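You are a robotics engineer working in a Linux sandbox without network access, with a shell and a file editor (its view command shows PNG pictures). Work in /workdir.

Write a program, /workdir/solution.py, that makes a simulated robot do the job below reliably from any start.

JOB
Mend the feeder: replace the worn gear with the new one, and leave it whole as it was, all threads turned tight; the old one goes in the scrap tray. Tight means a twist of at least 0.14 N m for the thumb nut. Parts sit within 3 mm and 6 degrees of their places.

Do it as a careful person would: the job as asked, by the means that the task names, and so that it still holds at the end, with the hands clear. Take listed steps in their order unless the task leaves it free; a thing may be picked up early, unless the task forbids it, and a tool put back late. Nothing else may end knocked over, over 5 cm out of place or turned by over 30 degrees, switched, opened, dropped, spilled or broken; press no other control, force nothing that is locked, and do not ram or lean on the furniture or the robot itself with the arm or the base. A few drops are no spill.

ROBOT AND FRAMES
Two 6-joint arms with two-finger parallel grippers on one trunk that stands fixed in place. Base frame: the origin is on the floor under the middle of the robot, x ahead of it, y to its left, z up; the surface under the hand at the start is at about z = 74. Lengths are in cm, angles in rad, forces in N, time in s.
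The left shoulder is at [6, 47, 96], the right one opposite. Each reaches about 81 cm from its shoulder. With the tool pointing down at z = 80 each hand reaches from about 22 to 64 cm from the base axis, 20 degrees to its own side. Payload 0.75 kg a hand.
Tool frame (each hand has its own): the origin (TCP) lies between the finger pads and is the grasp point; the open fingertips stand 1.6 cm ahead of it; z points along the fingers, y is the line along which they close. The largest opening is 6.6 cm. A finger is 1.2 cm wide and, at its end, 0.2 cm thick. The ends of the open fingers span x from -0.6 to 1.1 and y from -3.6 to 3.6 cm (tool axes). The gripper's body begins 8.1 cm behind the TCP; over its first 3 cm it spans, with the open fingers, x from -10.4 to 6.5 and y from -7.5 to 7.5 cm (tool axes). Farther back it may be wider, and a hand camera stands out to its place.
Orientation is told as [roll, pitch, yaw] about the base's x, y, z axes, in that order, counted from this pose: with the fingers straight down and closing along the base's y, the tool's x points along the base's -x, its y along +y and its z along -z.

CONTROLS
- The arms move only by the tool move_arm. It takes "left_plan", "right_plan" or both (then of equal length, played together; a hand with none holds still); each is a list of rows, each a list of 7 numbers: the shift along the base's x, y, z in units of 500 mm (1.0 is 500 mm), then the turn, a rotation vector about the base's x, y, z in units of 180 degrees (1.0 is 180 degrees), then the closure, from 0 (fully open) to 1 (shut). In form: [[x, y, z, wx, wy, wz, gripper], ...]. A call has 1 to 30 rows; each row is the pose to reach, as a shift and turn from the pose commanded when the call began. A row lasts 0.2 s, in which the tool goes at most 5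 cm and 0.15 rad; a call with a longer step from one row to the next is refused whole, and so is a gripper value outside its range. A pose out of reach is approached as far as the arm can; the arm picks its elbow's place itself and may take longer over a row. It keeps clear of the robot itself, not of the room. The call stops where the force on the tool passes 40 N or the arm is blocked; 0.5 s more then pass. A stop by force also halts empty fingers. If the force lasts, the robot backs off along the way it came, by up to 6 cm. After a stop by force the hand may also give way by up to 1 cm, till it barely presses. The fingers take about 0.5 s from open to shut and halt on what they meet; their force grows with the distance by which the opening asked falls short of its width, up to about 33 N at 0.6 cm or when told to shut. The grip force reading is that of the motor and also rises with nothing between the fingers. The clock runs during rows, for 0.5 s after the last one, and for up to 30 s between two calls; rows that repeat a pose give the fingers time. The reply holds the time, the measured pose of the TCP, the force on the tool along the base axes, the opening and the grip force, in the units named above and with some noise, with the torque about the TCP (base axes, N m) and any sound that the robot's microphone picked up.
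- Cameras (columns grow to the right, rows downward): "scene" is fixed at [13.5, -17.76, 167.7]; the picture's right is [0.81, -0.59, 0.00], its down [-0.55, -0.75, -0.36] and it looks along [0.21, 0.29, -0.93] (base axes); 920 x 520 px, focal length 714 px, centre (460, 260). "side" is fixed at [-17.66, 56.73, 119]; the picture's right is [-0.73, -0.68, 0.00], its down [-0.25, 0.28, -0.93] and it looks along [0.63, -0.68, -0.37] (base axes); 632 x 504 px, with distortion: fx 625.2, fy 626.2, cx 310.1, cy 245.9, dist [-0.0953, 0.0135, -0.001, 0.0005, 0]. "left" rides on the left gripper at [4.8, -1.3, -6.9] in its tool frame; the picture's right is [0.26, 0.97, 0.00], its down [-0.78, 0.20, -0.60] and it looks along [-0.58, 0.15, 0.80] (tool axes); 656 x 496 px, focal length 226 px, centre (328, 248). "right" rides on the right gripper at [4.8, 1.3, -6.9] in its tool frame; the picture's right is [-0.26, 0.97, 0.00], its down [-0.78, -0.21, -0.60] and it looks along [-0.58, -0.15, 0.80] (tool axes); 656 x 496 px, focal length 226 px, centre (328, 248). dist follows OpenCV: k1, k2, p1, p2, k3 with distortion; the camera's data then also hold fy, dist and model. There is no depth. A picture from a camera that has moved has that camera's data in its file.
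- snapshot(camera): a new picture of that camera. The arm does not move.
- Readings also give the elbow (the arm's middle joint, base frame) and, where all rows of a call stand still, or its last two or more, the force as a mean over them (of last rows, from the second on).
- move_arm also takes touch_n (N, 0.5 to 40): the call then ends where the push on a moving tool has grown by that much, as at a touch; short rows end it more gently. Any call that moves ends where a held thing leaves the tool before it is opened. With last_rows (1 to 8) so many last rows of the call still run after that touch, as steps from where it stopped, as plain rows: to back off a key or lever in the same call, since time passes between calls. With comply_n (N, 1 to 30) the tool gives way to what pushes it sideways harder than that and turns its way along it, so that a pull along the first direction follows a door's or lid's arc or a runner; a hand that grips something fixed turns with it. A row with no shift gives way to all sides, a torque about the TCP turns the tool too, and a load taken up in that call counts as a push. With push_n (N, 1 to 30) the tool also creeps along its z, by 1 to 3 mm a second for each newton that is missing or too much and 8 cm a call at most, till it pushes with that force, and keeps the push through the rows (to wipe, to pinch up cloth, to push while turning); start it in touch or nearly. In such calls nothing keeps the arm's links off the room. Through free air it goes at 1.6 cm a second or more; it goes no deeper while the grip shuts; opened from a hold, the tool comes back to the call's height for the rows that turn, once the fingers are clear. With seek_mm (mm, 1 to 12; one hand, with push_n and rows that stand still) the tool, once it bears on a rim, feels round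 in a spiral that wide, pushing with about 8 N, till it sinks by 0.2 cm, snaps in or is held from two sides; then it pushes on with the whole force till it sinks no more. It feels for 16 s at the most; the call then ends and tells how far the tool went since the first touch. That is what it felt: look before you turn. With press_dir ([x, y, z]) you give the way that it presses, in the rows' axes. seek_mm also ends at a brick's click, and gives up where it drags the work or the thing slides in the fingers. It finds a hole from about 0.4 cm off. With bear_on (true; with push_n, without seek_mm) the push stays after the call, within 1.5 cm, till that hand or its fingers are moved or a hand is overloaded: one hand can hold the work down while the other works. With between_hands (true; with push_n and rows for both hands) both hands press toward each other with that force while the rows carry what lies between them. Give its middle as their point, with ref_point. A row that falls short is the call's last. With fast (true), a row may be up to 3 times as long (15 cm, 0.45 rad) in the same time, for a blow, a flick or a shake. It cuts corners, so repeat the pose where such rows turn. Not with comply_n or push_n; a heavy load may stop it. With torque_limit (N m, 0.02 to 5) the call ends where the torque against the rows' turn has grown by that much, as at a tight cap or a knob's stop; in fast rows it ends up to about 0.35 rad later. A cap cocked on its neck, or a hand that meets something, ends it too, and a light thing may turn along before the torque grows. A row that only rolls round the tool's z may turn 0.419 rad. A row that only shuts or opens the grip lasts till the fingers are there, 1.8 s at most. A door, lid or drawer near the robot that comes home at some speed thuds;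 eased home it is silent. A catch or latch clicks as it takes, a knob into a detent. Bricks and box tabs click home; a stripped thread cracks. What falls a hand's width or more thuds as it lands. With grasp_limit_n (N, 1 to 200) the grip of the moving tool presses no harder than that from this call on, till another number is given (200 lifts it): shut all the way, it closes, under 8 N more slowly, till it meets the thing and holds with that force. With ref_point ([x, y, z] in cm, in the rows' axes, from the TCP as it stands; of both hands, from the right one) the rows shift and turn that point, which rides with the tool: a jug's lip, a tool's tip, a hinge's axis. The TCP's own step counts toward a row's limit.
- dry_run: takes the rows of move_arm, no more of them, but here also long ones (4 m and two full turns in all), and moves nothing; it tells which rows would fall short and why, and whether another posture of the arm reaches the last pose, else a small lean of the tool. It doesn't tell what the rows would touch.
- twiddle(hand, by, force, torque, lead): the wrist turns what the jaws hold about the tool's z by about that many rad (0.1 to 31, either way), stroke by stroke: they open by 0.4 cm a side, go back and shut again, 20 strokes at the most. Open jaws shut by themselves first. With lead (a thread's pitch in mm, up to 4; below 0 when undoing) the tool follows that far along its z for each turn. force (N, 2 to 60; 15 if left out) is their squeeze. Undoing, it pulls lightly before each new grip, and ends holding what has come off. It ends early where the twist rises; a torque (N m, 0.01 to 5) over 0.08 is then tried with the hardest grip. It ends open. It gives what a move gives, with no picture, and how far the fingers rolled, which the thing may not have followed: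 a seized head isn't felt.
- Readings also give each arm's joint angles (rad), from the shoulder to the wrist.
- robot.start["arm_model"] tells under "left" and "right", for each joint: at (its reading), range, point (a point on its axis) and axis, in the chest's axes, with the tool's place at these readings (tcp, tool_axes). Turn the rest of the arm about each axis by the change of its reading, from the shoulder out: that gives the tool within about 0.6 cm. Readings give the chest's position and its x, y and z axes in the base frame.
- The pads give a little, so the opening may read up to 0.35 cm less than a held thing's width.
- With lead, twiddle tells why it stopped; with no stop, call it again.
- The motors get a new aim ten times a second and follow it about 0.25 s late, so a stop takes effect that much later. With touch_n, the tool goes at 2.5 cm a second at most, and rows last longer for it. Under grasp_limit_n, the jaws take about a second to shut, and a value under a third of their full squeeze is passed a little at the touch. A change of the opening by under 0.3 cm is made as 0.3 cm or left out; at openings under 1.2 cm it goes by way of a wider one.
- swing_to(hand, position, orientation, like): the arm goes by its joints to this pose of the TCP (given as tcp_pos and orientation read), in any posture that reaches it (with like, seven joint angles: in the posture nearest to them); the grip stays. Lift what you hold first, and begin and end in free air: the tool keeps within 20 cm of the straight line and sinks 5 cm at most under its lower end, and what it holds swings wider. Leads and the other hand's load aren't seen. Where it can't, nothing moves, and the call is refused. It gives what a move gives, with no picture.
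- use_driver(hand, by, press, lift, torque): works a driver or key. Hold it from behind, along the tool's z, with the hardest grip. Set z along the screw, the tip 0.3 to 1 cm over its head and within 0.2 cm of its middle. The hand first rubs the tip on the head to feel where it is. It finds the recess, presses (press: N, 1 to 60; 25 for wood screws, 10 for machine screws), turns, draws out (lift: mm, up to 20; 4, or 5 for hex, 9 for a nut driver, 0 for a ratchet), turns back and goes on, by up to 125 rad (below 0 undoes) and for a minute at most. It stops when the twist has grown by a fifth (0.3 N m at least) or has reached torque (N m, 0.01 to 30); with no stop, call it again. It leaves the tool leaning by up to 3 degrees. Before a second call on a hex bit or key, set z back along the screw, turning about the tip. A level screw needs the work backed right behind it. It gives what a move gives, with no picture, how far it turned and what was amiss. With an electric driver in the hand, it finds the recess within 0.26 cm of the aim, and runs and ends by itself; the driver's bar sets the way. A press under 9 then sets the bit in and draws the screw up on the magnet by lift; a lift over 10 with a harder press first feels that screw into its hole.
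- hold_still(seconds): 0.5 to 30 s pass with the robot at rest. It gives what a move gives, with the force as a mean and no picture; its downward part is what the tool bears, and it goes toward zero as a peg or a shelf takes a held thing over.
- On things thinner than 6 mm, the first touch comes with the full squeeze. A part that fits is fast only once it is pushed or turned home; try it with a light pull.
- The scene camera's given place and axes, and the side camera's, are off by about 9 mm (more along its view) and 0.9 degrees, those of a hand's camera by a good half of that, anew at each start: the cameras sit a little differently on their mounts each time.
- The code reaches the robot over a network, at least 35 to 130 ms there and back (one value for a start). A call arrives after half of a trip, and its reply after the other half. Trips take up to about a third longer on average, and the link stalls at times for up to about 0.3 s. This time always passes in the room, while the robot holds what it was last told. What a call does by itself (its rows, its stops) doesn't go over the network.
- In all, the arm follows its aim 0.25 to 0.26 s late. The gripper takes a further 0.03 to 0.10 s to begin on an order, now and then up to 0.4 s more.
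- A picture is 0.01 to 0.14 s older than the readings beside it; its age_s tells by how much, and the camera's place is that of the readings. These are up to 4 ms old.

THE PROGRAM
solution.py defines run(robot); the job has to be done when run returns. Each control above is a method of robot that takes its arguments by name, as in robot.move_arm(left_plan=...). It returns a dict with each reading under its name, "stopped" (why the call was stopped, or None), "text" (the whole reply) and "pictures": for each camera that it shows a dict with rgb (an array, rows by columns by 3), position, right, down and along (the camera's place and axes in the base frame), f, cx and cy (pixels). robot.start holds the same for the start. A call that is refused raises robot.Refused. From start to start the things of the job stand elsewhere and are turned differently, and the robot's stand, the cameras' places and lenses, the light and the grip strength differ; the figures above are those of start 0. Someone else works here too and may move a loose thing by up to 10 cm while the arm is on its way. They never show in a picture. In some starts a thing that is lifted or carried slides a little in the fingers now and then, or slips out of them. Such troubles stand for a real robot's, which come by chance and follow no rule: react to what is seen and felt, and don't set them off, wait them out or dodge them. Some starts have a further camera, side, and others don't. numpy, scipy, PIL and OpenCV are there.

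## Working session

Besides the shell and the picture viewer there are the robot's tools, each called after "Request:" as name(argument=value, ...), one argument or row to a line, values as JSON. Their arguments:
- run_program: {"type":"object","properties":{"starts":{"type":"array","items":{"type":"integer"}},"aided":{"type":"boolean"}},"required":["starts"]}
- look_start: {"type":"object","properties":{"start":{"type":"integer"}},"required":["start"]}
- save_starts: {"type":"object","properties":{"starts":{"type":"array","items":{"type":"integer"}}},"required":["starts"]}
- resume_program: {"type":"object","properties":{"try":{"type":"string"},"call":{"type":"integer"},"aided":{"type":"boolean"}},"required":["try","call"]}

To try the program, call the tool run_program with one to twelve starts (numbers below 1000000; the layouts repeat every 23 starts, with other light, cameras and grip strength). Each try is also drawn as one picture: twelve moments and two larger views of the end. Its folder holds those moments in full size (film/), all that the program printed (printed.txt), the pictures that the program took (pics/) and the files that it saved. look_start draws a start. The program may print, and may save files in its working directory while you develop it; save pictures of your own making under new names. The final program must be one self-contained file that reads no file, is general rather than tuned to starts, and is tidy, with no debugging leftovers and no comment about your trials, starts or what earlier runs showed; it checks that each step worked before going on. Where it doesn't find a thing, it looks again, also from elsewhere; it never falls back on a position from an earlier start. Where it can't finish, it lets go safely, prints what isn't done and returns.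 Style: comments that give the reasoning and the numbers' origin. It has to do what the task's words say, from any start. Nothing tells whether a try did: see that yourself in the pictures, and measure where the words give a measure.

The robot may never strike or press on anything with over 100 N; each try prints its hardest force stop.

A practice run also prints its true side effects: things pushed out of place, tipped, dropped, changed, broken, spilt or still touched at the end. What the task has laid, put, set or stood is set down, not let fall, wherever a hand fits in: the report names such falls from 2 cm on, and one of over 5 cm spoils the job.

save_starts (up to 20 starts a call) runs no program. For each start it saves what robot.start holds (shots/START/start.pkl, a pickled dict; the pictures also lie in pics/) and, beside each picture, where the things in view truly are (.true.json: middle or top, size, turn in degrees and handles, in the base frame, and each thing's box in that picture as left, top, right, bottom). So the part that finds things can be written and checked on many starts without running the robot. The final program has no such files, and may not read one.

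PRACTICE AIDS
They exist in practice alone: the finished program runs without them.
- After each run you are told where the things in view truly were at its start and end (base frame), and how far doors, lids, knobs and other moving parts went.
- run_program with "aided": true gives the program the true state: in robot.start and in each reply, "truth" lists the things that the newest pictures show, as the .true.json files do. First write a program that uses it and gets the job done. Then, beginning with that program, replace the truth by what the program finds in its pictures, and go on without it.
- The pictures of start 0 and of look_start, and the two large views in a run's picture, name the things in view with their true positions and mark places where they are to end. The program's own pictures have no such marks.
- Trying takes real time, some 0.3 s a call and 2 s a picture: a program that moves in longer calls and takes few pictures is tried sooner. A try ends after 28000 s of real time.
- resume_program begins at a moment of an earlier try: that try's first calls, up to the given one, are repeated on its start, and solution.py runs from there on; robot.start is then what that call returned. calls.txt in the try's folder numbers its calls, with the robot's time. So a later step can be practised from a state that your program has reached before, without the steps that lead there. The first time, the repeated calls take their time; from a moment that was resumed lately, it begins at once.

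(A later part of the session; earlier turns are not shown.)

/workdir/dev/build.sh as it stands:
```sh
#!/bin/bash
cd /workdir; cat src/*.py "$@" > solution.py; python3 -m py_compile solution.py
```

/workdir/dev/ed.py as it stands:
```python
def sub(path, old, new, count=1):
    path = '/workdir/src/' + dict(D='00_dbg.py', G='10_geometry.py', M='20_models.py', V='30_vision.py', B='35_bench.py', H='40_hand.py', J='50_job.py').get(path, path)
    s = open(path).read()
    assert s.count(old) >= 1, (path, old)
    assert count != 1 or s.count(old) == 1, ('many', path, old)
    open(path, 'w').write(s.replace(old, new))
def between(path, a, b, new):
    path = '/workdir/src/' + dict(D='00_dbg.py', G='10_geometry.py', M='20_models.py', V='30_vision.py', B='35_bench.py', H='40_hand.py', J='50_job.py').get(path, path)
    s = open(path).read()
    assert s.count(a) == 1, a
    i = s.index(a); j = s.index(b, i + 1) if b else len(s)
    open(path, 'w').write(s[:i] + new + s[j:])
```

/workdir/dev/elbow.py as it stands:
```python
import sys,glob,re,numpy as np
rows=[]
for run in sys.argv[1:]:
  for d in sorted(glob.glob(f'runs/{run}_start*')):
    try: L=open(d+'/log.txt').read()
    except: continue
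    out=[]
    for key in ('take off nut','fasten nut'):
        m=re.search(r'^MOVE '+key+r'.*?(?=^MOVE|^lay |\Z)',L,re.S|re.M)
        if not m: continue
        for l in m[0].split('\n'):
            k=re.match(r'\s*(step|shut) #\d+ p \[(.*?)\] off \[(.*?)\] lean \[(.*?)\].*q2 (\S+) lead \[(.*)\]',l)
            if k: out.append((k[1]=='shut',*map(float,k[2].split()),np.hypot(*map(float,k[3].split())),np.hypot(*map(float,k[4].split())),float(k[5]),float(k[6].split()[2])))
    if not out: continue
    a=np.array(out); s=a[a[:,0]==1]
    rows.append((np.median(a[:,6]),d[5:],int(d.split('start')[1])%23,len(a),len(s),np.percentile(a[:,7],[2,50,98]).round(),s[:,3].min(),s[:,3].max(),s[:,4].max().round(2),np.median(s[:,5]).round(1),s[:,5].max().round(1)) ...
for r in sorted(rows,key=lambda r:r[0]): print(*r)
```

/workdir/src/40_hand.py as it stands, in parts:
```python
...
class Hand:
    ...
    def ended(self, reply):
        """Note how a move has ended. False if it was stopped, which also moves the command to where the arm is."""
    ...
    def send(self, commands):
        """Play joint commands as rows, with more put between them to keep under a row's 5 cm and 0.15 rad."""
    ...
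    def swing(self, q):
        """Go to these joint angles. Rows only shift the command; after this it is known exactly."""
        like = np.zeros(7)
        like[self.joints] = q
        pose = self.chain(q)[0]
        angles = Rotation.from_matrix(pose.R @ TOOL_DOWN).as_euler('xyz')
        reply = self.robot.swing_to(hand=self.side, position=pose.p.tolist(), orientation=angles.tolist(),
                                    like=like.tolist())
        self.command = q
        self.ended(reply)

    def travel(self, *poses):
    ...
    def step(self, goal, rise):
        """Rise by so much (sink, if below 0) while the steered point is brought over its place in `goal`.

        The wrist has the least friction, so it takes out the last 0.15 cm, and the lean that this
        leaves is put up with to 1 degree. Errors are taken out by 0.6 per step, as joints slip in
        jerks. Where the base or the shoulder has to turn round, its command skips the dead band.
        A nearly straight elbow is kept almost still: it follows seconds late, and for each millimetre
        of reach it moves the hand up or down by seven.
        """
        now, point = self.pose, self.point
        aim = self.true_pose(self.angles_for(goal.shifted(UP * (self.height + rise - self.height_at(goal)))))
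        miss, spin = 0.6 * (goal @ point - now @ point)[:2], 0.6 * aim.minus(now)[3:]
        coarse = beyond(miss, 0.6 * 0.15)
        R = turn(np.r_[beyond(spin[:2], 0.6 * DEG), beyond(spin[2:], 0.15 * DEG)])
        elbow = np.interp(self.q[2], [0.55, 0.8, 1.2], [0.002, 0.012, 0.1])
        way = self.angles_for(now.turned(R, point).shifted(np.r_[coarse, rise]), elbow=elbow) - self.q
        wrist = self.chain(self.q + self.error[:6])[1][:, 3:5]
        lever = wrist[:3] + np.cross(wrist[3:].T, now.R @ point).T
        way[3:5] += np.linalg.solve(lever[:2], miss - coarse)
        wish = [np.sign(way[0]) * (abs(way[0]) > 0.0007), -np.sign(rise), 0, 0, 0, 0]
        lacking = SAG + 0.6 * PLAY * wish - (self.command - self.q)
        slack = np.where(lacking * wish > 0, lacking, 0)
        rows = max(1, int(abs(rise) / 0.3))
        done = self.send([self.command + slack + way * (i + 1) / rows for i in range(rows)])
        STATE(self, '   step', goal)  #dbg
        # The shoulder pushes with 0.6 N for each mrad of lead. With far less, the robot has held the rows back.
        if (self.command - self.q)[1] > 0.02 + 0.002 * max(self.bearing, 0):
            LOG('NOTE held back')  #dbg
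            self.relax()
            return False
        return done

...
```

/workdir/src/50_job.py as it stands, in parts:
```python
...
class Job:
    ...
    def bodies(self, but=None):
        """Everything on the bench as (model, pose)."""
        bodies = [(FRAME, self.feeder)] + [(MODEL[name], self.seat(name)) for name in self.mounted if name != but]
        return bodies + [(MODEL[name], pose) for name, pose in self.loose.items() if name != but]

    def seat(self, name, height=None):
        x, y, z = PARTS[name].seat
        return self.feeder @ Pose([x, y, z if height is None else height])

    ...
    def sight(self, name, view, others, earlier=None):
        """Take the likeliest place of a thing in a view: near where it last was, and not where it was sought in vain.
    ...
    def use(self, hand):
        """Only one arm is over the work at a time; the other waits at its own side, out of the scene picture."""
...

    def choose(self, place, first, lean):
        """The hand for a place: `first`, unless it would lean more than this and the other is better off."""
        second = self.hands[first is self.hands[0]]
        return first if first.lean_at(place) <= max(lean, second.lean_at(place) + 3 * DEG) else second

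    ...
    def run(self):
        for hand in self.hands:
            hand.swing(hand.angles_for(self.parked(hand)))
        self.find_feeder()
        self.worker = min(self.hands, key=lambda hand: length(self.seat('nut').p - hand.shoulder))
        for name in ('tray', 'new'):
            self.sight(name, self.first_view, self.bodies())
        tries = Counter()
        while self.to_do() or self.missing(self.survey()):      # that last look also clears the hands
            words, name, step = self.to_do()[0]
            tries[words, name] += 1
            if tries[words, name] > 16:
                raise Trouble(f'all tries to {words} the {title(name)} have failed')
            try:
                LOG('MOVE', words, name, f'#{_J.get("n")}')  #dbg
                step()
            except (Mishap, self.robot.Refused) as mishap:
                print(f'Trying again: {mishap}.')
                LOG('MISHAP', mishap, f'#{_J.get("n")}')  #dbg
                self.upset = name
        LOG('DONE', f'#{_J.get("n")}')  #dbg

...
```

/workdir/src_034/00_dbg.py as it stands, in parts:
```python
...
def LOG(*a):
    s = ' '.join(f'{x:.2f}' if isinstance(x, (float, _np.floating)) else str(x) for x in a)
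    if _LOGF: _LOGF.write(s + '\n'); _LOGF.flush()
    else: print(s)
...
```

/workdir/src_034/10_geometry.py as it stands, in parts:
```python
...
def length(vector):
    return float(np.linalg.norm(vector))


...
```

```bash
cd /workdir; ls runs | tail -30; head -40 runs/039_start1148/log.txt | cut -c1-220; cat runs/040*/printed.txt | head -60
```

```text
034_start2008
034_start2009
034_start2010
034_start2011
034_start2012
035_start2011
036_start2011
037_start1114
037_start1115
037_start1116
037_start1117
038_start1115
038_start1118
038_start1119
038_start1120
038_start1121
038_start1122
038_start1123
038_start1124
038_start1125
038_start1126
038_start1127
038_start1128
039_start1125
039_start1133
039_start1148
039_start1150
039_start1151
039_start1174
040_start1125
PIC k001_scene
feeder 0.81 [47.43  2.56 74.  ] 0.56
sight tray ['0.84 [-13.21  -9.58]', '0.84 [-13.23  -9.59]']
sight new ['0.86 [-0.88 11.39]', '0.86 [-0.88 11.39]', '0.27 [ 7.53 32.74]', '0.09 [-3.95 35.2 ]']
      TRUE new [-0.9  11.6   0.41] est-true [-0.13 -0.28 -0.01] yaw -121.00 tilt 0 est tilt 0.00
MOVE take off wheel #3
fingers right 1.00 97 [ 0.5   0.26 -0.18 -0.    0.    0.01]
fixed right 60 0.81 135 [-0.71  2.68 -0.24] [ 1.69 -3.74  0.88]
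PIC k002_calib
fingers right 1.00 88 [-0.   -0.    0.03 -0.    0.    0.  ]
fixed right 6 0.89 170 [-0.09  0.41  0.25] [-2.19 -0.13 -0.64]
PIC k003_calib
fixed right 6 0.99 208 [-0.15 -0.01  0.09] [-2.47 -0.87 -0.92]
PIC k004_wheel_reach_for
   step #15 p [ 0.14 -0.22 11.51] off [0.14 0.03] lean [  4.4 -26. ] B 2.7 F [-12 -12] tw -0.10 w 4.41 q2 0.47 lead [ -3  -8 -24   5   2  -5]
   step #16 p [ 0.16 -0.39 10.93] off [ 0.16 -0.14] lean [  9.9 -30.8] B 2.5 F [-12 -12] tw -0.07 w 4.41 q2 0.47 lead [ -1  -6 -29   9   4  -2]
   step #17 p [-0.06 -0.   10.77] off [-0.07  0.25] lean [ 11.  -32.1] B 2.2 F [-4 -2] tw -0.08 w 4.41 q2 0.47 lead [ -8  -3 -26  12   8  -8]
   step #18 p [ 0.01 -0.26 10.18] off [ 0.   -0.01] lean [ 11.5 -32. ] B 2.8 F [-9 -9] tw -0.02 w 4.41 q2 0.48 lead [ -5  -4 -28   5   6   0]
fixed right 6 0.96 160 [-0.06  0.03 -0.09] [ 0.28 -0.06 -0.52]
PIC k005_wheel_reach_for
   step #20 p [ 0.08 -0.29  9.6 ] off [ 0.08 -0.04] lean [ 11.6 -32.2] B -0.1 F [7 6] tw -0.08 w 4.41 q2 0.49 lead [  4  -2 -44   1  20  10]
   step #21 p [-0.01 -0.33  9.42] off [-0.01 -0.08] lean [ 10.9 -30.9] B 1.5 F [-11 -10] tw 0.10 w 4.41 q2 0.49 lead [  5  -6 -34  -1   9  11]
   step #22 p [ 0.13 -0.19  9.33] off [0.13 0.06] lean [  9.7 -30.1] B 0.2 F [3 3] tw 0.12 w 4.41 q2 0.47 lead [  5 -13 -14   0   3   8]
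   step #23 p [ 0.13 -0.32  8.92] off [ 0.13 -0.07] lean [  9.3 -29.4] B -0.0 F [6 5] tw 0.07 w 4.41 q2 0.47 lead [  8 -13 -18  -2   6  10]
   step #24 p [-0.08 -0.22  8.68] off [-0.09  0.03] lean [  8.8 -28.1] B 1.6 F [-4 -5] tw 0.08 w 4.41 q2 0.45 lead [  6 -27  10   1 -13   1]
shut #25 p [-0.01 -0.19  8.52] off [-0.01  0.06] lean [  8.5 -28.3] B 1.7 F [9 8] tw 0.08 w 3.18 q2 0.47 lead [  6 -21  -9  -1   4   2]
   step #26 p [-0.06 -0.04  8.41] off [-0.05  0.15] lean [8.  0.9] B -7.7 F [-11 -10] tw 0.02 w 3.18 q2 0.45 lead [  4 -44   4   9  -1   1]
   step #27 p [-0.06 -0.04  8.42] off [-0.05  0.16] lean [8.  1.1] B -8.6 F [-2  1] tw 0.10 w 3.15 q2 0.44 lead [  4 -56  13   8  -4   3]
   step #28 p [-0.07 -0.02  8.42] off [-0.06  0.17] lean [7.4 1.8] B -10.9 F [19 20] tw -0.03 w 3.15 q2 0.46 lead [  4 -57  -2   4  10   2]
   step #29 p [-0.07 -0.03  8.42] off [-0.06  0.16] lean [7.3 1.8] B -14.0 F [13 16] tw -0.01 w 3.15 q2 0.47 lead [ -6 -57 -12  13  20  -1]
   step #30 p [-0.09 -0.04  8.44] off [-0.08  0.15] lean [7.4 1.8] B -18.1 F [-2  4] tw -0.05 w 3.15 q2 0.47 lead [ -8 -62 -14  21  23  -5]
NOTE 31 right None ['heard: pop']
   step #31 p [-0.2  -0.09 10.3 ] off [-0.19  0.11] lean [8.  0.7] B -5.2 F [11 12] tw -0.07 w 3.15 q2 0.46 lead [ -4 -42 -13   7   1  -4]
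lay wheel [  0.57 -13.56   0.  ] -89.44 lean 30.03 tilt 0.03 margin 2.00 False room 7.00
fixed right 6 0.82 78 [-0.4   0.09  0.06] [-0.15 -0.13  0.13]
held wheel 0.58 74 [-0.03 -0.02  0.21 -0.11 -0.28 -0.06] | 0.80 106 [-0.06 -0.08  0.08 -1.28  0.74 -0.56]
      TRUE wheel [  0.9 -13.4   2.9] est-true [ 0.04 -0.03 -0.2 ] yaw -95.00 tilt 8 est tilt 2.32
PIC k006_wheel_lay_aside
   step #34 p [  0.89 -13.56   2.25] off [0.3 0. ] lean [-1.9 -0.8] B 2.8 F [1 0] tw -0.13 w 3.15 q2 1.44 lead [ 4 -8 -5  3  6 -7]
   step #35 p [  0.76 -13.55   1.76] off [0.17 0.01] lean [-1.6 -0.9] B 3.4 F [2 1] tw -0.06 w 3.15 q2 1.44 lead [  6 -10  -1   1   3  -2]
rows 0 q2 0.47
   -0.30>-0.59 m0.16 [-9 -33] B1 t0.7 | -0.30>+0.12 m0.10 [-7 -24] B2 t0.8 | -0.30>-0.14 m0.08 [-5 -23] B3 t0.7 | +0.30>+0.02 m0.17 [-37 -23] B-4 t0.8
   +0.30>+0.88 m0.17 [-39 -1] B-3 t1.0 | -0.02>-0.24 m0.05 [-12 -10] B3 t0.7 | +0.00>-0.01 m0.11 [-13 -9] B2 t1.6 | +0.30>+0.57 m0.08 [-38 10] B-2 t0.8
   +0.00>+0.01 m0.08 [-37 11] B-2 t1.5 | -0.30>-1.02 m0.19 [-24 9] B3 t0.8 | -0.30>-0.89 m0.11 [-25 11] B2 t0.8 | +0.00>-0.04 m0.10 [-27 16] B2 t1.5
   +0.20>+0.10 m0.09 [-36 19] B1 t0.8 | -0.20>-1.70 m0.51 [-16 -25] B1 t1.1
swing 0 q2 0.47
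   -0.30>-0.76 m0.02 [-28 16] B2 t0.8 | -0.30>-0.88 m0.05 [-12 -7] B2 t0.8 | -0.30>-0.19 m0.05 [-9 -8] B3 t0.8 | +0.30>-0.01 m0.15 [-42 1] B-3 t0.8
   +0.30>+0.02 m0.15 [-47 2] B-3 t0.8 | -0.02>-0.75 m0.04 [-16 -18] B-1 t0.8 | +0.00>-0.00 m0.15 [-14 -22] B0 t1.6 | +0.30>+0.13 m0.16 [-35 -23] B-4 t0.8
   +0.00>+0.05 m0.15 [-34 -23] B-4 t1.5 | -0.30>-0.12 m0.09 [-10 -24] B1 t0.8 | -0.30>+0.01 m0.02 [-9 -17] B2 t0.8 | +0.00>-0.10 m0.02 [-11 -16] B2 t1.6
   +0.20>-0.02 m0.18 [-30 -28] B-4 t0.8 | -0.20>+0.18 m0.12 [-10 -23] B-1 t0.8
rows 2.3 q2 0.66
   -0.30>+0.21 m0.13 [-10 -12] B2 t0.8 | -0.30>-0.41 m0.03 [-19 2] B2 t0.8 | -0.30>-0.29 m0.21 [-14 3] B2 t0.7 | +0.30>-0.14 m0.08 [-38 0] B-2 t0.8
   +0.30>+0.21 m0.13 [-41 1] B-2 t0.8 | -0.02>-0.44 m0.02 [-14 -11] B1 t0.7 | +0.00>-0.11 m0.03 [-16 -12] B0 t1.6 | +0.30>+0.18 m0.17 [-34 -14] B-2 t0.8
   +0.00>+0.04 m0.14 [-33 -15] B-2 t1.6 | -0.30>-0.33 m0.03 [-11 -20] B1 t0.8 | -0.30>-0.09 m0.01 [-9 -17] B1 t0.7 | +0.00>-0.03 m0.03 [-10 -17] B1 t1.6
   +0.20>+0.40 m0.07 [-34 -7] B-1 t0.8 | -0.20>-0.55 m0.07 [-9 -28] B3 t0.7
swing 2.3 q2 0.64
   -0.30>+0.08 m0.02 [-11 -14] B2 t0.8 | -0.30>-0.02 m0.25 [-9 -8] B1 t0.8 | -0.30>-0.46 m0.06 [-5 -21] B1 t0.7 | +0.30>-0.06 m0.18 [-39 -20] B-3 t0.8
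   +0.30>+0.64 m0.02 [-42 -5] B-3 t0.8 | -0.02>-0.14 m0.20 [-14 -8] B2 t0.8 | +0.00>-0.04 m0.20 [-13 -10] B1 t1.6 | +0.30>+0.28 m0.06 [-35 -6] B-3 t0.8
   +0.00>+0.03 m0.08 [-35 -5] B-2 t1.5 | -0.30>-0.43 m0.12 [-16 -6] B2 t0.8 | -0.30>-0.09 m0.09 [-10 -6] B1 t0.8 | +0.00>-0.11 m0.08 [-13 -2] B3 t1.6
   +0.20>+0.01 m0.12 [-32 -9] B-2 t0.8 | -0.20>-0.16 m0.05 [-13 -9] B2 t0.8
rows 4.5 q2 0.89
   -0.30>-0.16 m0.04 [-11 -9] B1 t0.8 | -0.30>-0.18 m0.06 [-13 -1] B3 t0.7 | -0.30>-0.16 m0.17 [-12 2] B2 t0.8 | +0.30>+0.04 m0.19 [-35 -2] B-1 t0.8
   +0.30>+0.54 m0.06 [-35 5] B-1 t0.8 | -0.02>-0.36 m0.07 [-17 1] B1 t0.9 | +0.00>-0.02 m0.07 [-17 1] B2 t1.6 | +0.30>+0.00 m0.05 [-34 -6] B-3 t0.7
   +0.00>+0.02 m0.05 [-34 -6] B-3 t1.6 | -0.30>-0.28 m0.12 [-17 2] B2 t0.8 | -0.30>-0.29 m0.10 [-16 7] B2 t0.8 | +0.00>-0.02 m0.10 [-16 7] B2 t1.6
   +0.20>-0.00 m0.04 [-34 3] B-3 t0.8 | -0.20>-0.38 m0.03 [-13 -4] B1 t0.8
swing 4.5 q2 0.89
   -0.30>-0.08 m0.09 [-12 -5] B2 t0.9 | -0.30>-0.14 m0.18 [-8 -6] B3 t0.7 | -0.30>-0.24 m0.15 [-9 -2] B3 t0.8 | +0.30>+0.06 m0.30 [-34 -8] B-2 t0.8
   +0.30>+0.04 m0.14 [-31 -21] B-3 t0.8 | -0.02>+0.03 m0.13 [-14 -19] B0 t0.8 | +0.00>+0.14 m0.07 [-15 -11] B2 t1.6 | +0.30>+0.05 m0.15 [-34 -17] B-3 t0.7
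   +0.00>+0.20 m0.09 [-34 -11] B-2 t1.6 | -0.30>-0.11 m0.21 [-11 -9] B1 t0.8 | -0.30>-0.10 m0.24 [-10 -3] B2 t0.8 | +0.00>-0.03 m0.19 [-12 -2] B2 t1.6
   +0.20>+0.00 m0.09 [-34 -7] B-2 t0.8 | -0.20>-0.11 m0.07 [-13 -5] B1 t0.7
```

```bash
cd /workdir; python3 dev/elbow.py 038 039 034 033 032 031 2>/dev/null | head -30; grep -n "STRAIGHT\|EASY_REACH" src/*.py; grep -n "MOVE fasten nut" -A60 runs/038_start1125/log.txt | cut -c1-170 | head -90
```

```text
0.45 039_start1125 21 79 9 [-56.  -8.  25.] 8.4 10.09 0.51 2.3 4.8
0.45 039_start1148 21 8 1 [-11.  -2.  19.] 8.88 8.88 0.08 28.5 28.5
0.45 039_start1174 1 136 15 [-41.  -7.  33.] 8.26 9.16 0.18 3.3 3.7
0.46 038_start1128 1 143 15 [-32. -12.  13.] 8.31 9.06 0.14 3.2 3.9
0.46 039_start1151 1 140 15 [-31.  -8.  30.] 8.38 8.87 0.15 3.5 3.9
0.48 031_start1079 21 131 15 [-39.  -9.  20.] 8.12 9.05 0.13 3.1 4.0
0.49 038_start1125 21 94 9 [-51.  -9.  19.] 8.37 9.35 0.18 2.5 3.0
0.5 032_start1105 1 100 15 [-43. -14.  18.] 8.43 9.06 0.17 3.9 4.5
0.5 031_start1082 1 88 15 [-37. -12.   9.] 8.41 9.24 0.15 3.8 4.3
0.7 038_start1127 0 99 15 [-32. -11.   6.] 8.5 9.1 0.13 0.9 1.1
0.71 039_start1133 6 118 15 [-26. -10.   0.] 8.28 9.05 0.2 0.6 0.9
0.72 031_start1087 6 86 15 [-24.  -9.   7.] 8.38 9.04 0.15 0.2 1.1
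0.74 039_start1150 0 132 15 [-25. -11.   0.] 8.34 9.02 0.11 0.6 0.9
0.74 031_start1078 20 89 15 [-25.  -7.   5.] 8.36 9.11 0.13 0.7 1.0
0.74 031_start1081 0 91 15 [-28. -10.   5.] 8.38 9.07 0.13 0.4 0.9
0.76 038_start1124 20 84 15 [-26. -11.   1.] 8.36 8.99 0.11 0.4 0.7
0.79 032_start1090 9 83 15 [-20. -10.   4.] 8.34 9.06 0.19 0.7 1.4
0.81 033_start1113 9 84 15 [-23. -11.   0.] 8.4 9.03 0.11 0.6 0.9
0.84 038_start1123 19 97 15 [-23. -10.   0.] 8.36 8.99 0.18 0.7 1.0
0.85 038_start1120 16 104 15 [-24.  -9.   2.] 8.37 8.98 0.22 0.4 1.3
0.85 031_start1086 5 101 15 [-24. -10.   1.] 8.35 8.97 0.14 0.5 1.3
0.87 031_start1089 8 88 15 [-23.  -9.   5.] 8.49 9.01 0.14 0.6 0.9
0.88 038_start1122 18 95 15 [-22.  -9.   2.] 8.31 8.99 0.12 0.2 0.8
0.89 038_start1126 22 89 15 [-24. -11.   1.] 8.47 9.0 0.11 0.4 0.8
0.89 031_start1080 22 95 15 [-23. -11.   2.] 8.27 8.99 0.09 0.5 0.9
0.9 033_start1112 8 98 15 [-21. -10.   8.] 8.42 9.01 0.15 0.7 1.1
0.9 031_start1085 4 96 15 [-24.  -8.   9.] 8.32 8.87 0.14 0.7 1.1
1.0 032_start1111 7 80 15 [-20.  -9.   2.] 8.38 9.05 0.1 0.6 0.9
1.01 031_start1088 7 93 15 [-21. -10.   1.] 8.37 9.01 0.18 0.6 0.9
1.14 038_start1121 17 91 15 [-18.  -8.   1.] 8.36 8.99 0.11 0.4 0.7
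src/40_hand.py:18:EASY_REACH = 59.3   # from the shoulder to the wrist's centre; the straight arm has 60.5
src/40_hand.py:19:STRAIGHT = 0.45     # least reading of the elbow, which is straight at 0.21
src/40_hand.py:40:        self.limits[2, 0] = STRAIGHT
src/40_hand.py:113:            if length(tool @ [0, 0, -WRIST] - shoulder) < EASY_REACH:
536:MOVE fasten nut #434
537-fixed left 6 0.96 275 [-0.01  0.    0.03] [ 0.21  0.02 -0.02]
538-PIC k038_nut_reach_for
539-   step #439 p [ 0.05 -3.22 11.62] off [0.04 0.08] lean [-2.6  3. ] B 1.5 F [-8  8] tw -0.10 w 3.28 q2 0.47 lead [  2 -16  -6   2  -6   2]
540-   step #440 p [ 0.17 -3.35 11.18] off [ 0.16 -0.05] lean [-2.9  3.3] B 2.9 F [0 0] tw -0.08 w 3.28 q2 0.48 lead [  2 -15  -1   5  -2   3]
541-   step #441 p [-0.09 -3.14 10.08] off [-0.1   0.16] lean [-2.2  2.7] B 1.8 F [-8  8] tw -0.07 w 3.28 q2 0.52 lead [  2 -17 -12   5   0   3]
542-fixed left 6 0.95 293 [-0.05 -0.03  0.03] [ 0.18  0.14 -0.08]
543-PIC k039_nut_reach_for
544-   step #445 p [-0.19 -3.18  9.29] off [-0.2   0.12] lean [-1.7  2.4] B 2.7 F [-11  12] tw -0.04 w 3.28 q2 0.51 lead [  1 -20   0   0 -10   3]
545-   step #446 p [-0.05 -3.32  8.8 ] off [-0.06 -0.02] lean [-1.9  2.7] B 2.9 F [-9  9] tw -0.03 w 3.28 q2 0.51 lead [  1 -17   0  -2  -5   4]
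546-   step #447 p [-0.13 -3.18  8.19] off [-0.14  0.12] lean [-1.7  2.3] B -4.4 F [ 14 -15] tw 0.05 w 3.28 q2 0.53 lead [  1 -35 -19  -3  10   5]
547-   step #448 p [ 0.15 -3.49 10.11] off [ 0.14 -0.19] lean [-2.4  3.1] B 2.3 F [-11  12] tw -0.03 w 3.28 q2 0.47 lead [  1 -34  22  -2 -19   3]
548-   step #449 p [-0.15 -3.17  7.97] off [-0.15  0.13] lean [-1.7  2.2] B 0.6 F [ 4 -4] tw 0.02 w 3.28 q2 0.53 lead [  0 -21  -7  -2   3   2]
549-   step #450 p [-0.2  -3.02  8.22] off [-0.21  0.28] lean [-1.5  1.8] B -2.8 F [ 2 -3] tw -0.05 w 3.28 q2 0.53 lead [  0 -31 -25  -1   9   3]
550-   step #451 p [-0.05 -3.14  9.19] off [-0.06  0.16] lean [-1.8  2.2] B -0.9 F [-5  5] tw -0.07 w 3.28 q2 0.50 lead [  1 -20 -37  -1  12   3]
551-   step #452 p [-0.05 -3.19  8.99] off [-0.06  0.11] lean [-2.   2.3] B -0.6 F [-5  6] tw -0.03 w 3.28 q2 0.50 lead [  0 -12 -46   2  18   2]
552-shut #453 p [-0.06 -3.23  9.35] off [-0.07  0.07] lean [-2.   2.3] B 1.4 F [-2  2] tw -0.11 w 2.04 q2 0.50 lead [  0 -10 -38   2   9   2]
553-   step #454 p [ 0.03 -3.31  9.72] off [ 0.09 -0.08] lean [-2.2  2.6] B 1.4 F [-10  12] tw -0.07 w 2.04 q2 0.49 lead [  0  -9 -25   2   2   2]
554-  screw #455 38.77 tw 0.05 over 0.00 w 2.04 B 1.3 z 9.82
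555-  screw #456 37.77 tw 0.09 over 0.02 w 2.04 B 0.4 z 9.85
556-  screw #457 36.77 tw 0.08 over 0.00 w 2.04 B 1.5 z 9.91
557-  screw #458 35.77 tw 0.09 over 0.00 w 2.04 B 2.5 z 9.79
558-  screw #459 34.77 tw 0.04 over -0.04 w 2.04 B 2.3 z 9.76
559-  screw #460 34.06 tw 0.09 over 0.00 w 2.04 B 2.4 z 9.63
560-NOTE 462 left None ['heard: thud']
561-NOTE 463 left None ['heard: thud, thud']
562-   step #465 p [-0.12 -3.29  8.62] off [-0.12  0.01] lean [-1.8  2.4] B -2.4 F [  9 -10] tw -0.08 w 3.25 q2 0.51 lead [  0 -25 -13   0   2   3]
563-   step #466 p [-0.16 -3.2   8.5 ] off [-0.16  0.1 ] lean [-1.8  2.4] B -5.2 F [ 12 -13] tw 0.02 w 3.25 q2 0.52 lead [  0 -26 -37  -3  17   2]
564-   step #467 p [-0.11 -3.23  8.97] off [-0.12  0.07] lean [-1.8  2.4] B -4.1 F [0 0] tw -0.02 w 3.25 q2 0.51 lead [  0 -31 -35  -4  11   3]
565-   step #468 p [ 0.19 -3.43  9.81] off [ 0.18 -0.13] lean [-2.5  2.7] B 2.6 F [-10  12] tw -0.01 w 3.25 q2 0.46 lead [  0 -23  12   0 -18   3]
566-   step #469 p [ 0.14 -3.4   8.49] off [ 0.13 -0.1 ] lean [-2.3  2.6] B 0.6 F [ 6 -5] tw -0.06 w 3.25 q2 0.50 lead [  0 -23   8   0  -5   2]
567-   step #470 p [-0.08 -3.17  8.46] off [-0.08  0.13] lean [-1.7  2. ] B -1.1 F [-1  2] tw -0.07 w 3.25 q2 0.50 lead [  0 -35   1   0  -6   2]
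568-   step #471 p [-0.04 -3.2   8.86] off [-0.04  0.1 ] lean [-1.9  2. ] B -0.3 F [ 0 -1] tw -0.02 w 3.25 q2 0.48 lead [  0 -35   5   3 -12   0]
569-shut #472 p [-0.03 -3.2   8.37] off [-0.04  0.1 ] lean [-1.9  2.1] B -2.7 F [ 12 -12] tw -0.04 w 0.42 q2 0.51 lead [  0 -32 -18   2  10   2]
570-MISHAP the fingers have no proper hold of the thumb nut #472
571-MOVE get clear of nut #472
572-   step #474 p [-0.24 -2.97  8.55] off [-0.16  0.17] lean [-1.4  1.6] B -3.5 F [1 1] tw -0.04 w 3.22 q2 0.51 lead [  0 -33 -31   2   8   1]
573-   step #475 p [ 0.02 -3.28 10.05] off [ 0.1  -0.14] lean [-2.1  2.4] B 0.4 F [-8  8] tw -0.08 w 3.22 q2 0.46 lead [  0 -27  -7   1  -7   1]
574-fixed left 7 0.99 292 [-0.04  0.01 -0.06] [ 0.01 -0.67  0.15]
575-PIC k040_nut_recover
576-sits nut 0.23 10 [ 0.04  0.   -0.14]
577-      TRUE nut [ 366.7  -242.6   -73.99] est-true [-366.65  239.3    81.85] yaw -53.00 tilt 180 est tilt 0.56
578-MOVE find nut #481
579-PIC k041_scene
580-gone []
581-sight nut ['0.57 [-14.35   0.85]', '0.55 [-6.65  8.96]', '0.55 [-6.71  8.98]', '0.53 [-6.64  8.98]', '0.52 [-4.85 13.57]']
582-      TRUE nut [ 366.7  -242.6   -73.99] est-true [-380.56  243.72   73.99] yaw -53.00 tilt 180 est tilt 0.00
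583-MOVE put on nut #484
584-stance nut yaw -134.87 lean 0.00 to axis 0.00 room 0.85 cost 4.66
585-fixed left 8 0.92 109 [-0.14  0.05  0.18] [-0.32 -0.25 -0.04]
586-PIC k042_nut_pick_up
587-   way nut 0 28.86 0 0.00 6 0.04 0 0 [33.73  8.25 74.09] 7.54
588-   way nut 46 78.51 0 0.38 21 0.26 0 0 [33.54  8.12 74.88] 44.55
589-   way nut 46 -48.66 0 0.32 23 -0.02 0 0 [34.16  8.48 74.83] 49.93
590-   way nut 46 -39.66 0 0.00 3 0.03 0 0 [34.25  8.46 74.31] 43.18
591-   way nut 46 -70.50 0 0.26 54 0.05 0 0 [34.09  8.33 74.82] 51.98
592-   way nut 90 -15.27 0 0.17 28 0.03 0 0 [32.59  3.63 75.08] 89.39
593-   way nut 90 -52.83 0 0.68 17 0.53 0 0 [34.15  8.4  75.06] 90.14
594-   way nut 90 -72.82 0 0.67 11 0.74 0 0 [34.21  8.63 75.04] 91.90
595-   way nut 90 -172.19 0 0.91 10 0.51 0 0 [33.65  8.74 75.04] 92.09
596-   way nut 180 28.86 0 0.00 3 0.08 0 0 [33.64  8.11 74.41] 173.04
```

```bash
cd /workdir/dev; cat > e41.py <<'EOF'
from ed import *
sub('J', """        self.worker = min(self.hands, key=lambda hand: length(self.seat('nut').p - hand.shoulder))
        for name in ('tray', 'new'):
            self.sight(name, self.first_view, self.bodies())
""", """        for name in ('tray', 'new'):
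            self.sight(name, self.first_view, self.bodies())
        self.choose_worker()
""")
sub('J', """    def choose(self, place, first, lean):
""", """    def choose_worker(self):
        \"\"\"The hand nearer to the feeder does the work there.

        The scene camera may be 3 cm off, and from 60 cm on each one more leans the tool by 3 degrees.
        So a close call at full stretch is left to the hands' own cameras.
        \"\"\"
        def way(hand):
            return max(length(self.seat(name).p - hand.shoulder - hand.error[12:]) for name in ('nut', 'wheel'))

        first, second = sorted(self.hands, key=way)
        self.use(first)
        if way(first) > max(60, way(second) - 3):
            self.use(second)
        self.worker = min((hand for hand in self.hands if hand.calibrated), key=way)
        LOG('WORKER', self.worker.side, [(hand.side, round(way(hand), 1), hand.calibrated) for hand in self.hands])  #dbg

    def choose(self, place, first, lean):
""")
sub('H', """        A nearly straight elbow is kept almost still: it follows seconds late, and for each millimetre
        of reach it moves the hand up or down by seven.
""", """        A nearly straight elbow is kept almost still, since for each millimetre of reach it moves the
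        hand up or down by seven. Rows would bend it all the same, so the joints are then told directly.
""")
sub('H', """        rows = max(1, int(abs(rise) / 0.3))
        done = self.send([self.command + slack + way * (i + 1) / rows for i in range(rows)])
""", """        rows = max(1, int(abs(rise) / 0.3))
        commands = [self.command + slack + way * (i + 1) / rows for i in range(rows)]
        done = self.swing(commands[-1]) if self.q[2] < 0.6 else self.send(commands)
""")
sub('H', """        self.command = q
        self.ended(reply)
""", """        self.command = q
        return self.ended(reply)
""")
EOF
python3 e41.py; cd ..; dev/build.sh; echo ok
```

```text
ok
```

Request:
run_program(
  starts=[1125,1148,1151,1174],
  aided=true,
)

```text
start 1125: the program ran to its end; ended at 700 s after 683 calls; force stops 0; side effects: none; picture: runs/041_start1125/film.png
truly, at the start (base frame, cm): new gear middle [45.1, 16.6, 75.4], turned -121.0 degrees; feeder cover middle [46.0, 5.0, 81.6], turned -90.0 degrees; thumb nut middle [46.0, 1.7, 82.7], turned -90.0 degrees; feed wheel middle [46.0, 5.0, 83.2], turned -90.0 degrees; worn gear middle [46.0, 5.0, 80.0], turned -90.0 degrees; scrap tray top [32.7, -4.5, 74.4], turned -102.0 degrees; scrap tray middle [32.7, -4.5, 75.1], turned -102.0 degrees; spares dish middle [45.1, 16.6, 74.6], turned -121.0 degrees; feeder leaflet middle [67.9, -0.1, 87.3], turned -95.0 degrees; blue fuse middle [42.5, 35.2, 75.8], turned -90.0 degrees; terminal block middle [48.0, 35.2, 75.8], turned -90.0 degrees; red fuse middle [42.5, 40.8, 75.8], turned -90.0 degrees; terminal block middle [48.0, 40.8, 75.8], turned -90.0 degrees; module stand middle [48.0, 38.0, 74.7], turned -90.0 degrees
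truly, at the end (base frame, cm): new gear middle [46.0, 5.0, 80.0], turned -121.0 degrees; feeder cover middle [46.0, 5.0, 81.6], turned -90.0 degrees; thumb nut middle [46.0, 1.7, 82.7], turned 169.0 degrees; feed wheel middle [46.0, 5.0, 83.2], turned -88.0 degrees; worn gear middle [32.9, -4.5, 75.4], turned -81.0 degrees; scrap tray top [32.8, -4.6, 74.4], turned -102.0 degrees; red fuse middle [42.5, 40.8, 75.8], turned -90.0 degrees; blue fuse middle [42.5, 35.2, 75.8], turned -90.0 degrees; fan bridge middle [32.0, 59.0, 74.7], turned -87.0 degrees; terminal block middle [48.0, 40.8, 75.8], turned -90.0 degrees; terminal block middle [48.0, 35.2, 75.8], turned -90.0 degrees; module stand middle [48.0, 38.0, 74.7], turned -90.0 degrees; memory card middle [53.5, 38.0, 76.2], turned -90.0 degrees; printer controller middle [48.5, 59.0, 76.5], turned -90.0 degrees; spares dish middle [45.1, 16.6, 74.6], turned -121.0 degrees; stepper driver middle [43.5, 76.6, 75.7], turned -86.0 degrees

start 1148: the program ran to its end; ended at 686 s after 662 calls; force stops 0; side effects: none; picture: runs/041_start1148/film.png
truly, at the start (base frame, cm): new gear middle [45.1, 16.6, 75.4], turned -121.0 degrees; feeder cover middle [46.0, 5.0, 81.6], turned -90.0 degrees; thumb nut middle [46.0, 1.7, 82.7], turned -90.0 degrees; feed wheel middle [46.0, 5.0, 83.2], turned -90.0 degrees; worn gear middle [46.0, 5.0, 80.0], turned -90.0 degrees; scrap tray top [32.7, -4.5, 74.4], turned -102.0 degrees; scrap tray middle [32.7, -4.5, 75.1], turned -102.0 degrees; blue fuse middle [42.5, 35.2, 75.8], turned -90.0 degrees; spares dish middle [45.1, 16.6, 74.6], turned -121.0 degrees; terminal block middle [48.0, 35.2, 75.8], turned -90.0 degrees; red fuse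 middle [42.5, 40.8, 75.8], turned -90.0 degrees; terminal block middle [48.0, 40.8, 75.8], turned -90.0 degrees; module stand middle [48.0, 38.0, 74.7], turned -90.0 degrees; memory card middle [53.5, 38.0, 76.2], turned -90.0 degrees; feeder leaflet middle [67.9, -0.1, 87.3], turned -95.0 degrees
truly, at the end (base frame, cm): new gear middle [46.0, 5.0, 80.0], turned -123.0 degrees; feeder cover middle [46.0, 5.0, 81.6], turned -89.0 degrees; thumb nut middle [46.0, 1.7, 82.7], turned -162.0 degrees; feed wheel middle [46.0, 5.0, 83.2], turned -84.0 degrees; worn gear middle [32.9, -4.5, 75.4], turned -88.0 degrees; scrap tray top [32.7, -4.6, 74.4], turned -102.0 degrees; fan bridge middle [32.0, 59.0, 74.7], turned -87.0 degrees; red fuse middle [42.5, 40.8, 75.8], turned -90.0 degrees; blue fuse middle [42.5, 35.2, 75.8], turned -90.0 degrees; terminal block middle [48.0, 40.8, 75.8], turned -90.0 degrees; terminal block middle [48.0, 35.2, 75.8], turned -90.0 degrees; module stand middle [48.0, 38.0, 74.7], turned -90.0 degrees; printer controller middle [48.5, 59.0, 76.5], turned -90.0 degrees; memory card middle [53.5, 38.0, 76.2], turned -90.0 degrees; stepper driver middle [48.9, 76.6, 75.7], turned -98.0 degrees; spares dish middle [45.0, 16.6, 74.6], turned -121.0 degrees

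start 1151: the program ran to its end; ended at 731 s after 674 calls; force stops 0; side effects: none; picture: runs/041_start1151/film.png
truly, at the start (base frame, cm): new gear middle [54.4, 24.4, 75.4], turned -99.0 degrees; feeder cover middle [51.0, 10.0, 81.6], turned -90.0 degrees; thumb nut middle [51.0, 6.7, 82.7], turned -90.0 degrees; feed wheel middle [51.0, 10.0, 83.2], turned -90.0 degrees; worn gear middle [51.0, 10.0, 80.0], turned -90.0 degrees; scrap tray top [39.7, 18.2, 74.4], turned 70.0 degrees; scrap tray middle [39.7, 18.2, 75.1], turned 70.0 degrees; blue fuse middle [47.5, 40.2, 75.8], turned -90.0 degrees; spares dish middle [54.4, 24.4, 74.6], turned -99.0 degrees; terminal block middle [53.0, 40.2, 75.8], turned -90.0 degrees; red fuse middle [47.5, 45.8, 75.8], turned -90.0 degrees; terminal block middle [53.0, 45.8, 75.8], turned -90.0 degrees; module stand middle [53.0, 43.0, 74.7], turned -90.0 degrees; memory card middle [58.5, 43.0, 76.2], turned -90.0 degrees; feeder leaflet middle [72.9, 7.3, 87.3], turned -87.0 degrees
truly, at the end (base frame, cm): new gear middle [51.0, 10.0, 80.0], turned -99.0 degrees; feeder cover middle [50.9, 10.0, 81.6], turned -90.0 degrees; thumb nut middle [51.0, 6.7, 82.7], turned -163.0 degrees; feed wheel middle [51.0, 10.0, 83.2], turned -91.0 degrees; worn gear middle [39.8, 18.2, 75.4], turned -90.0 degrees; scrap tray top [39.7, 18.2, 74.4], turned 70.0 degrees; red fuse middle [47.5, 45.8, 75.8], turned -90.0 degrees; blue fuse middle [47.5, 40.2, 75.8], turned -90.0 degrees; fan bridge middle [37.0, 64.0, 74.7], turned -87.0 degrees; terminal block middle [53.0, 45.8, 75.8], turned -90.0 degrees; terminal block middle [53.0, 40.2, 75.8], turned -90.0 degrees; module stand middle [53.0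, 43.0, 74.7], turned -90.0 degrees; memory card middle [58.5, 43.0, 76.2], turned -90.0 degrees; scrap tray middle [39.7, 18.2, 75.1], turned 70.0 degrees; printer controller middle [53.5, 64.0, 76.5], turned -90.0 degrees; spares dish middle [54.5, 24.4, 74.6], turned -99.0 degrees
Trying again: the feed wheel is not where it was.

start 1174: the program ran to its end; ended at 736 s after 716 calls; force stops 0; side effects: none; picture: runs/041_start1174/film.png
truly, at the start (base frame, cm): new gear middle [54.4, 24.4, 75.4], turned -99.0 degrees; feeder cover middle [51.0, 10.0, 81.6], turned -90.0 degrees; thumb nut middle [51.0, 6.7, 82.7], turned -90.0 degrees; feed wheel middle [51.0, 10.0, 83.2], turned -90.0 degrees; worn gear middle [51.0, 10.0, 80.0], turned -90.0 degrees; scrap tray top [39.7, 18.2, 74.4], turned 70.0 degrees; scrap tray middle [39.7, 18.2, 75.1], turned 70.0 degrees; blue fuse middle [47.5, 40.2, 75.8], turned -90.0 degrees; red fuse middle [47.5, 45.8, 75.8], turned -90.0 degrees; terminal block middle [53.0, 40.2, 75.8], turned -90.0 degrees; spares dish middle [54.4, 24.4, 74.6], turned -99.0 degrees; terminal block middle [53.0, 45.8, 75.8], turned -90.0 degrees; module stand middle [53.0, 43.0, 74.7], turned -90.0 degrees; memory card middle [58.5, 43.0, 76.2], turned -90.0 degrees; feeder leaflet middle [72.9, 7.3, 87.3], turned -87.0 degrees
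truly, at the end (base frame, cm): new gear middle [51.0, 10.0, 80.0], turned -100.0 degrees; feeder cover middle [50.9, 10.0, 81.6], turned -90.0 degrees; thumb nut middle [51.0, 6.7, 82.7], turned -179.0 degrees; feed wheel middle [51.0, 10.0, 83.2], turned -89.0 degrees; worn gear middle [39.8, 18.1, 75.4], turned -90.0 degrees; scrap tray top [39.7, 18.2, 74.4], turned 70.0 degrees; red fuse middle [47.5, 45.8, 75.8], turned -90.0 degrees; blue fuse middle [47.5, 40.2, 75.8], turned -90.0 degrees; terminal block middle [53.0, 45.8, 75.8], turned -90.0 degrees; terminal block middle [53.0, 40.2, 75.8], turned -90.0 degrees; module stand middle [53.0, 43.0, 74.7], turned -90.0 degrees; scrap tray middle [39.7, 18.2, 75.1], turned 70.0 degrees; memory card middle [58.5, 43.0, 76.2], turned -90.0 degrees; spares dish middle [54.5, 24.4, 74.6], turned -99.0 degrees
Trying again: the thumb nut has given way when tried.
```

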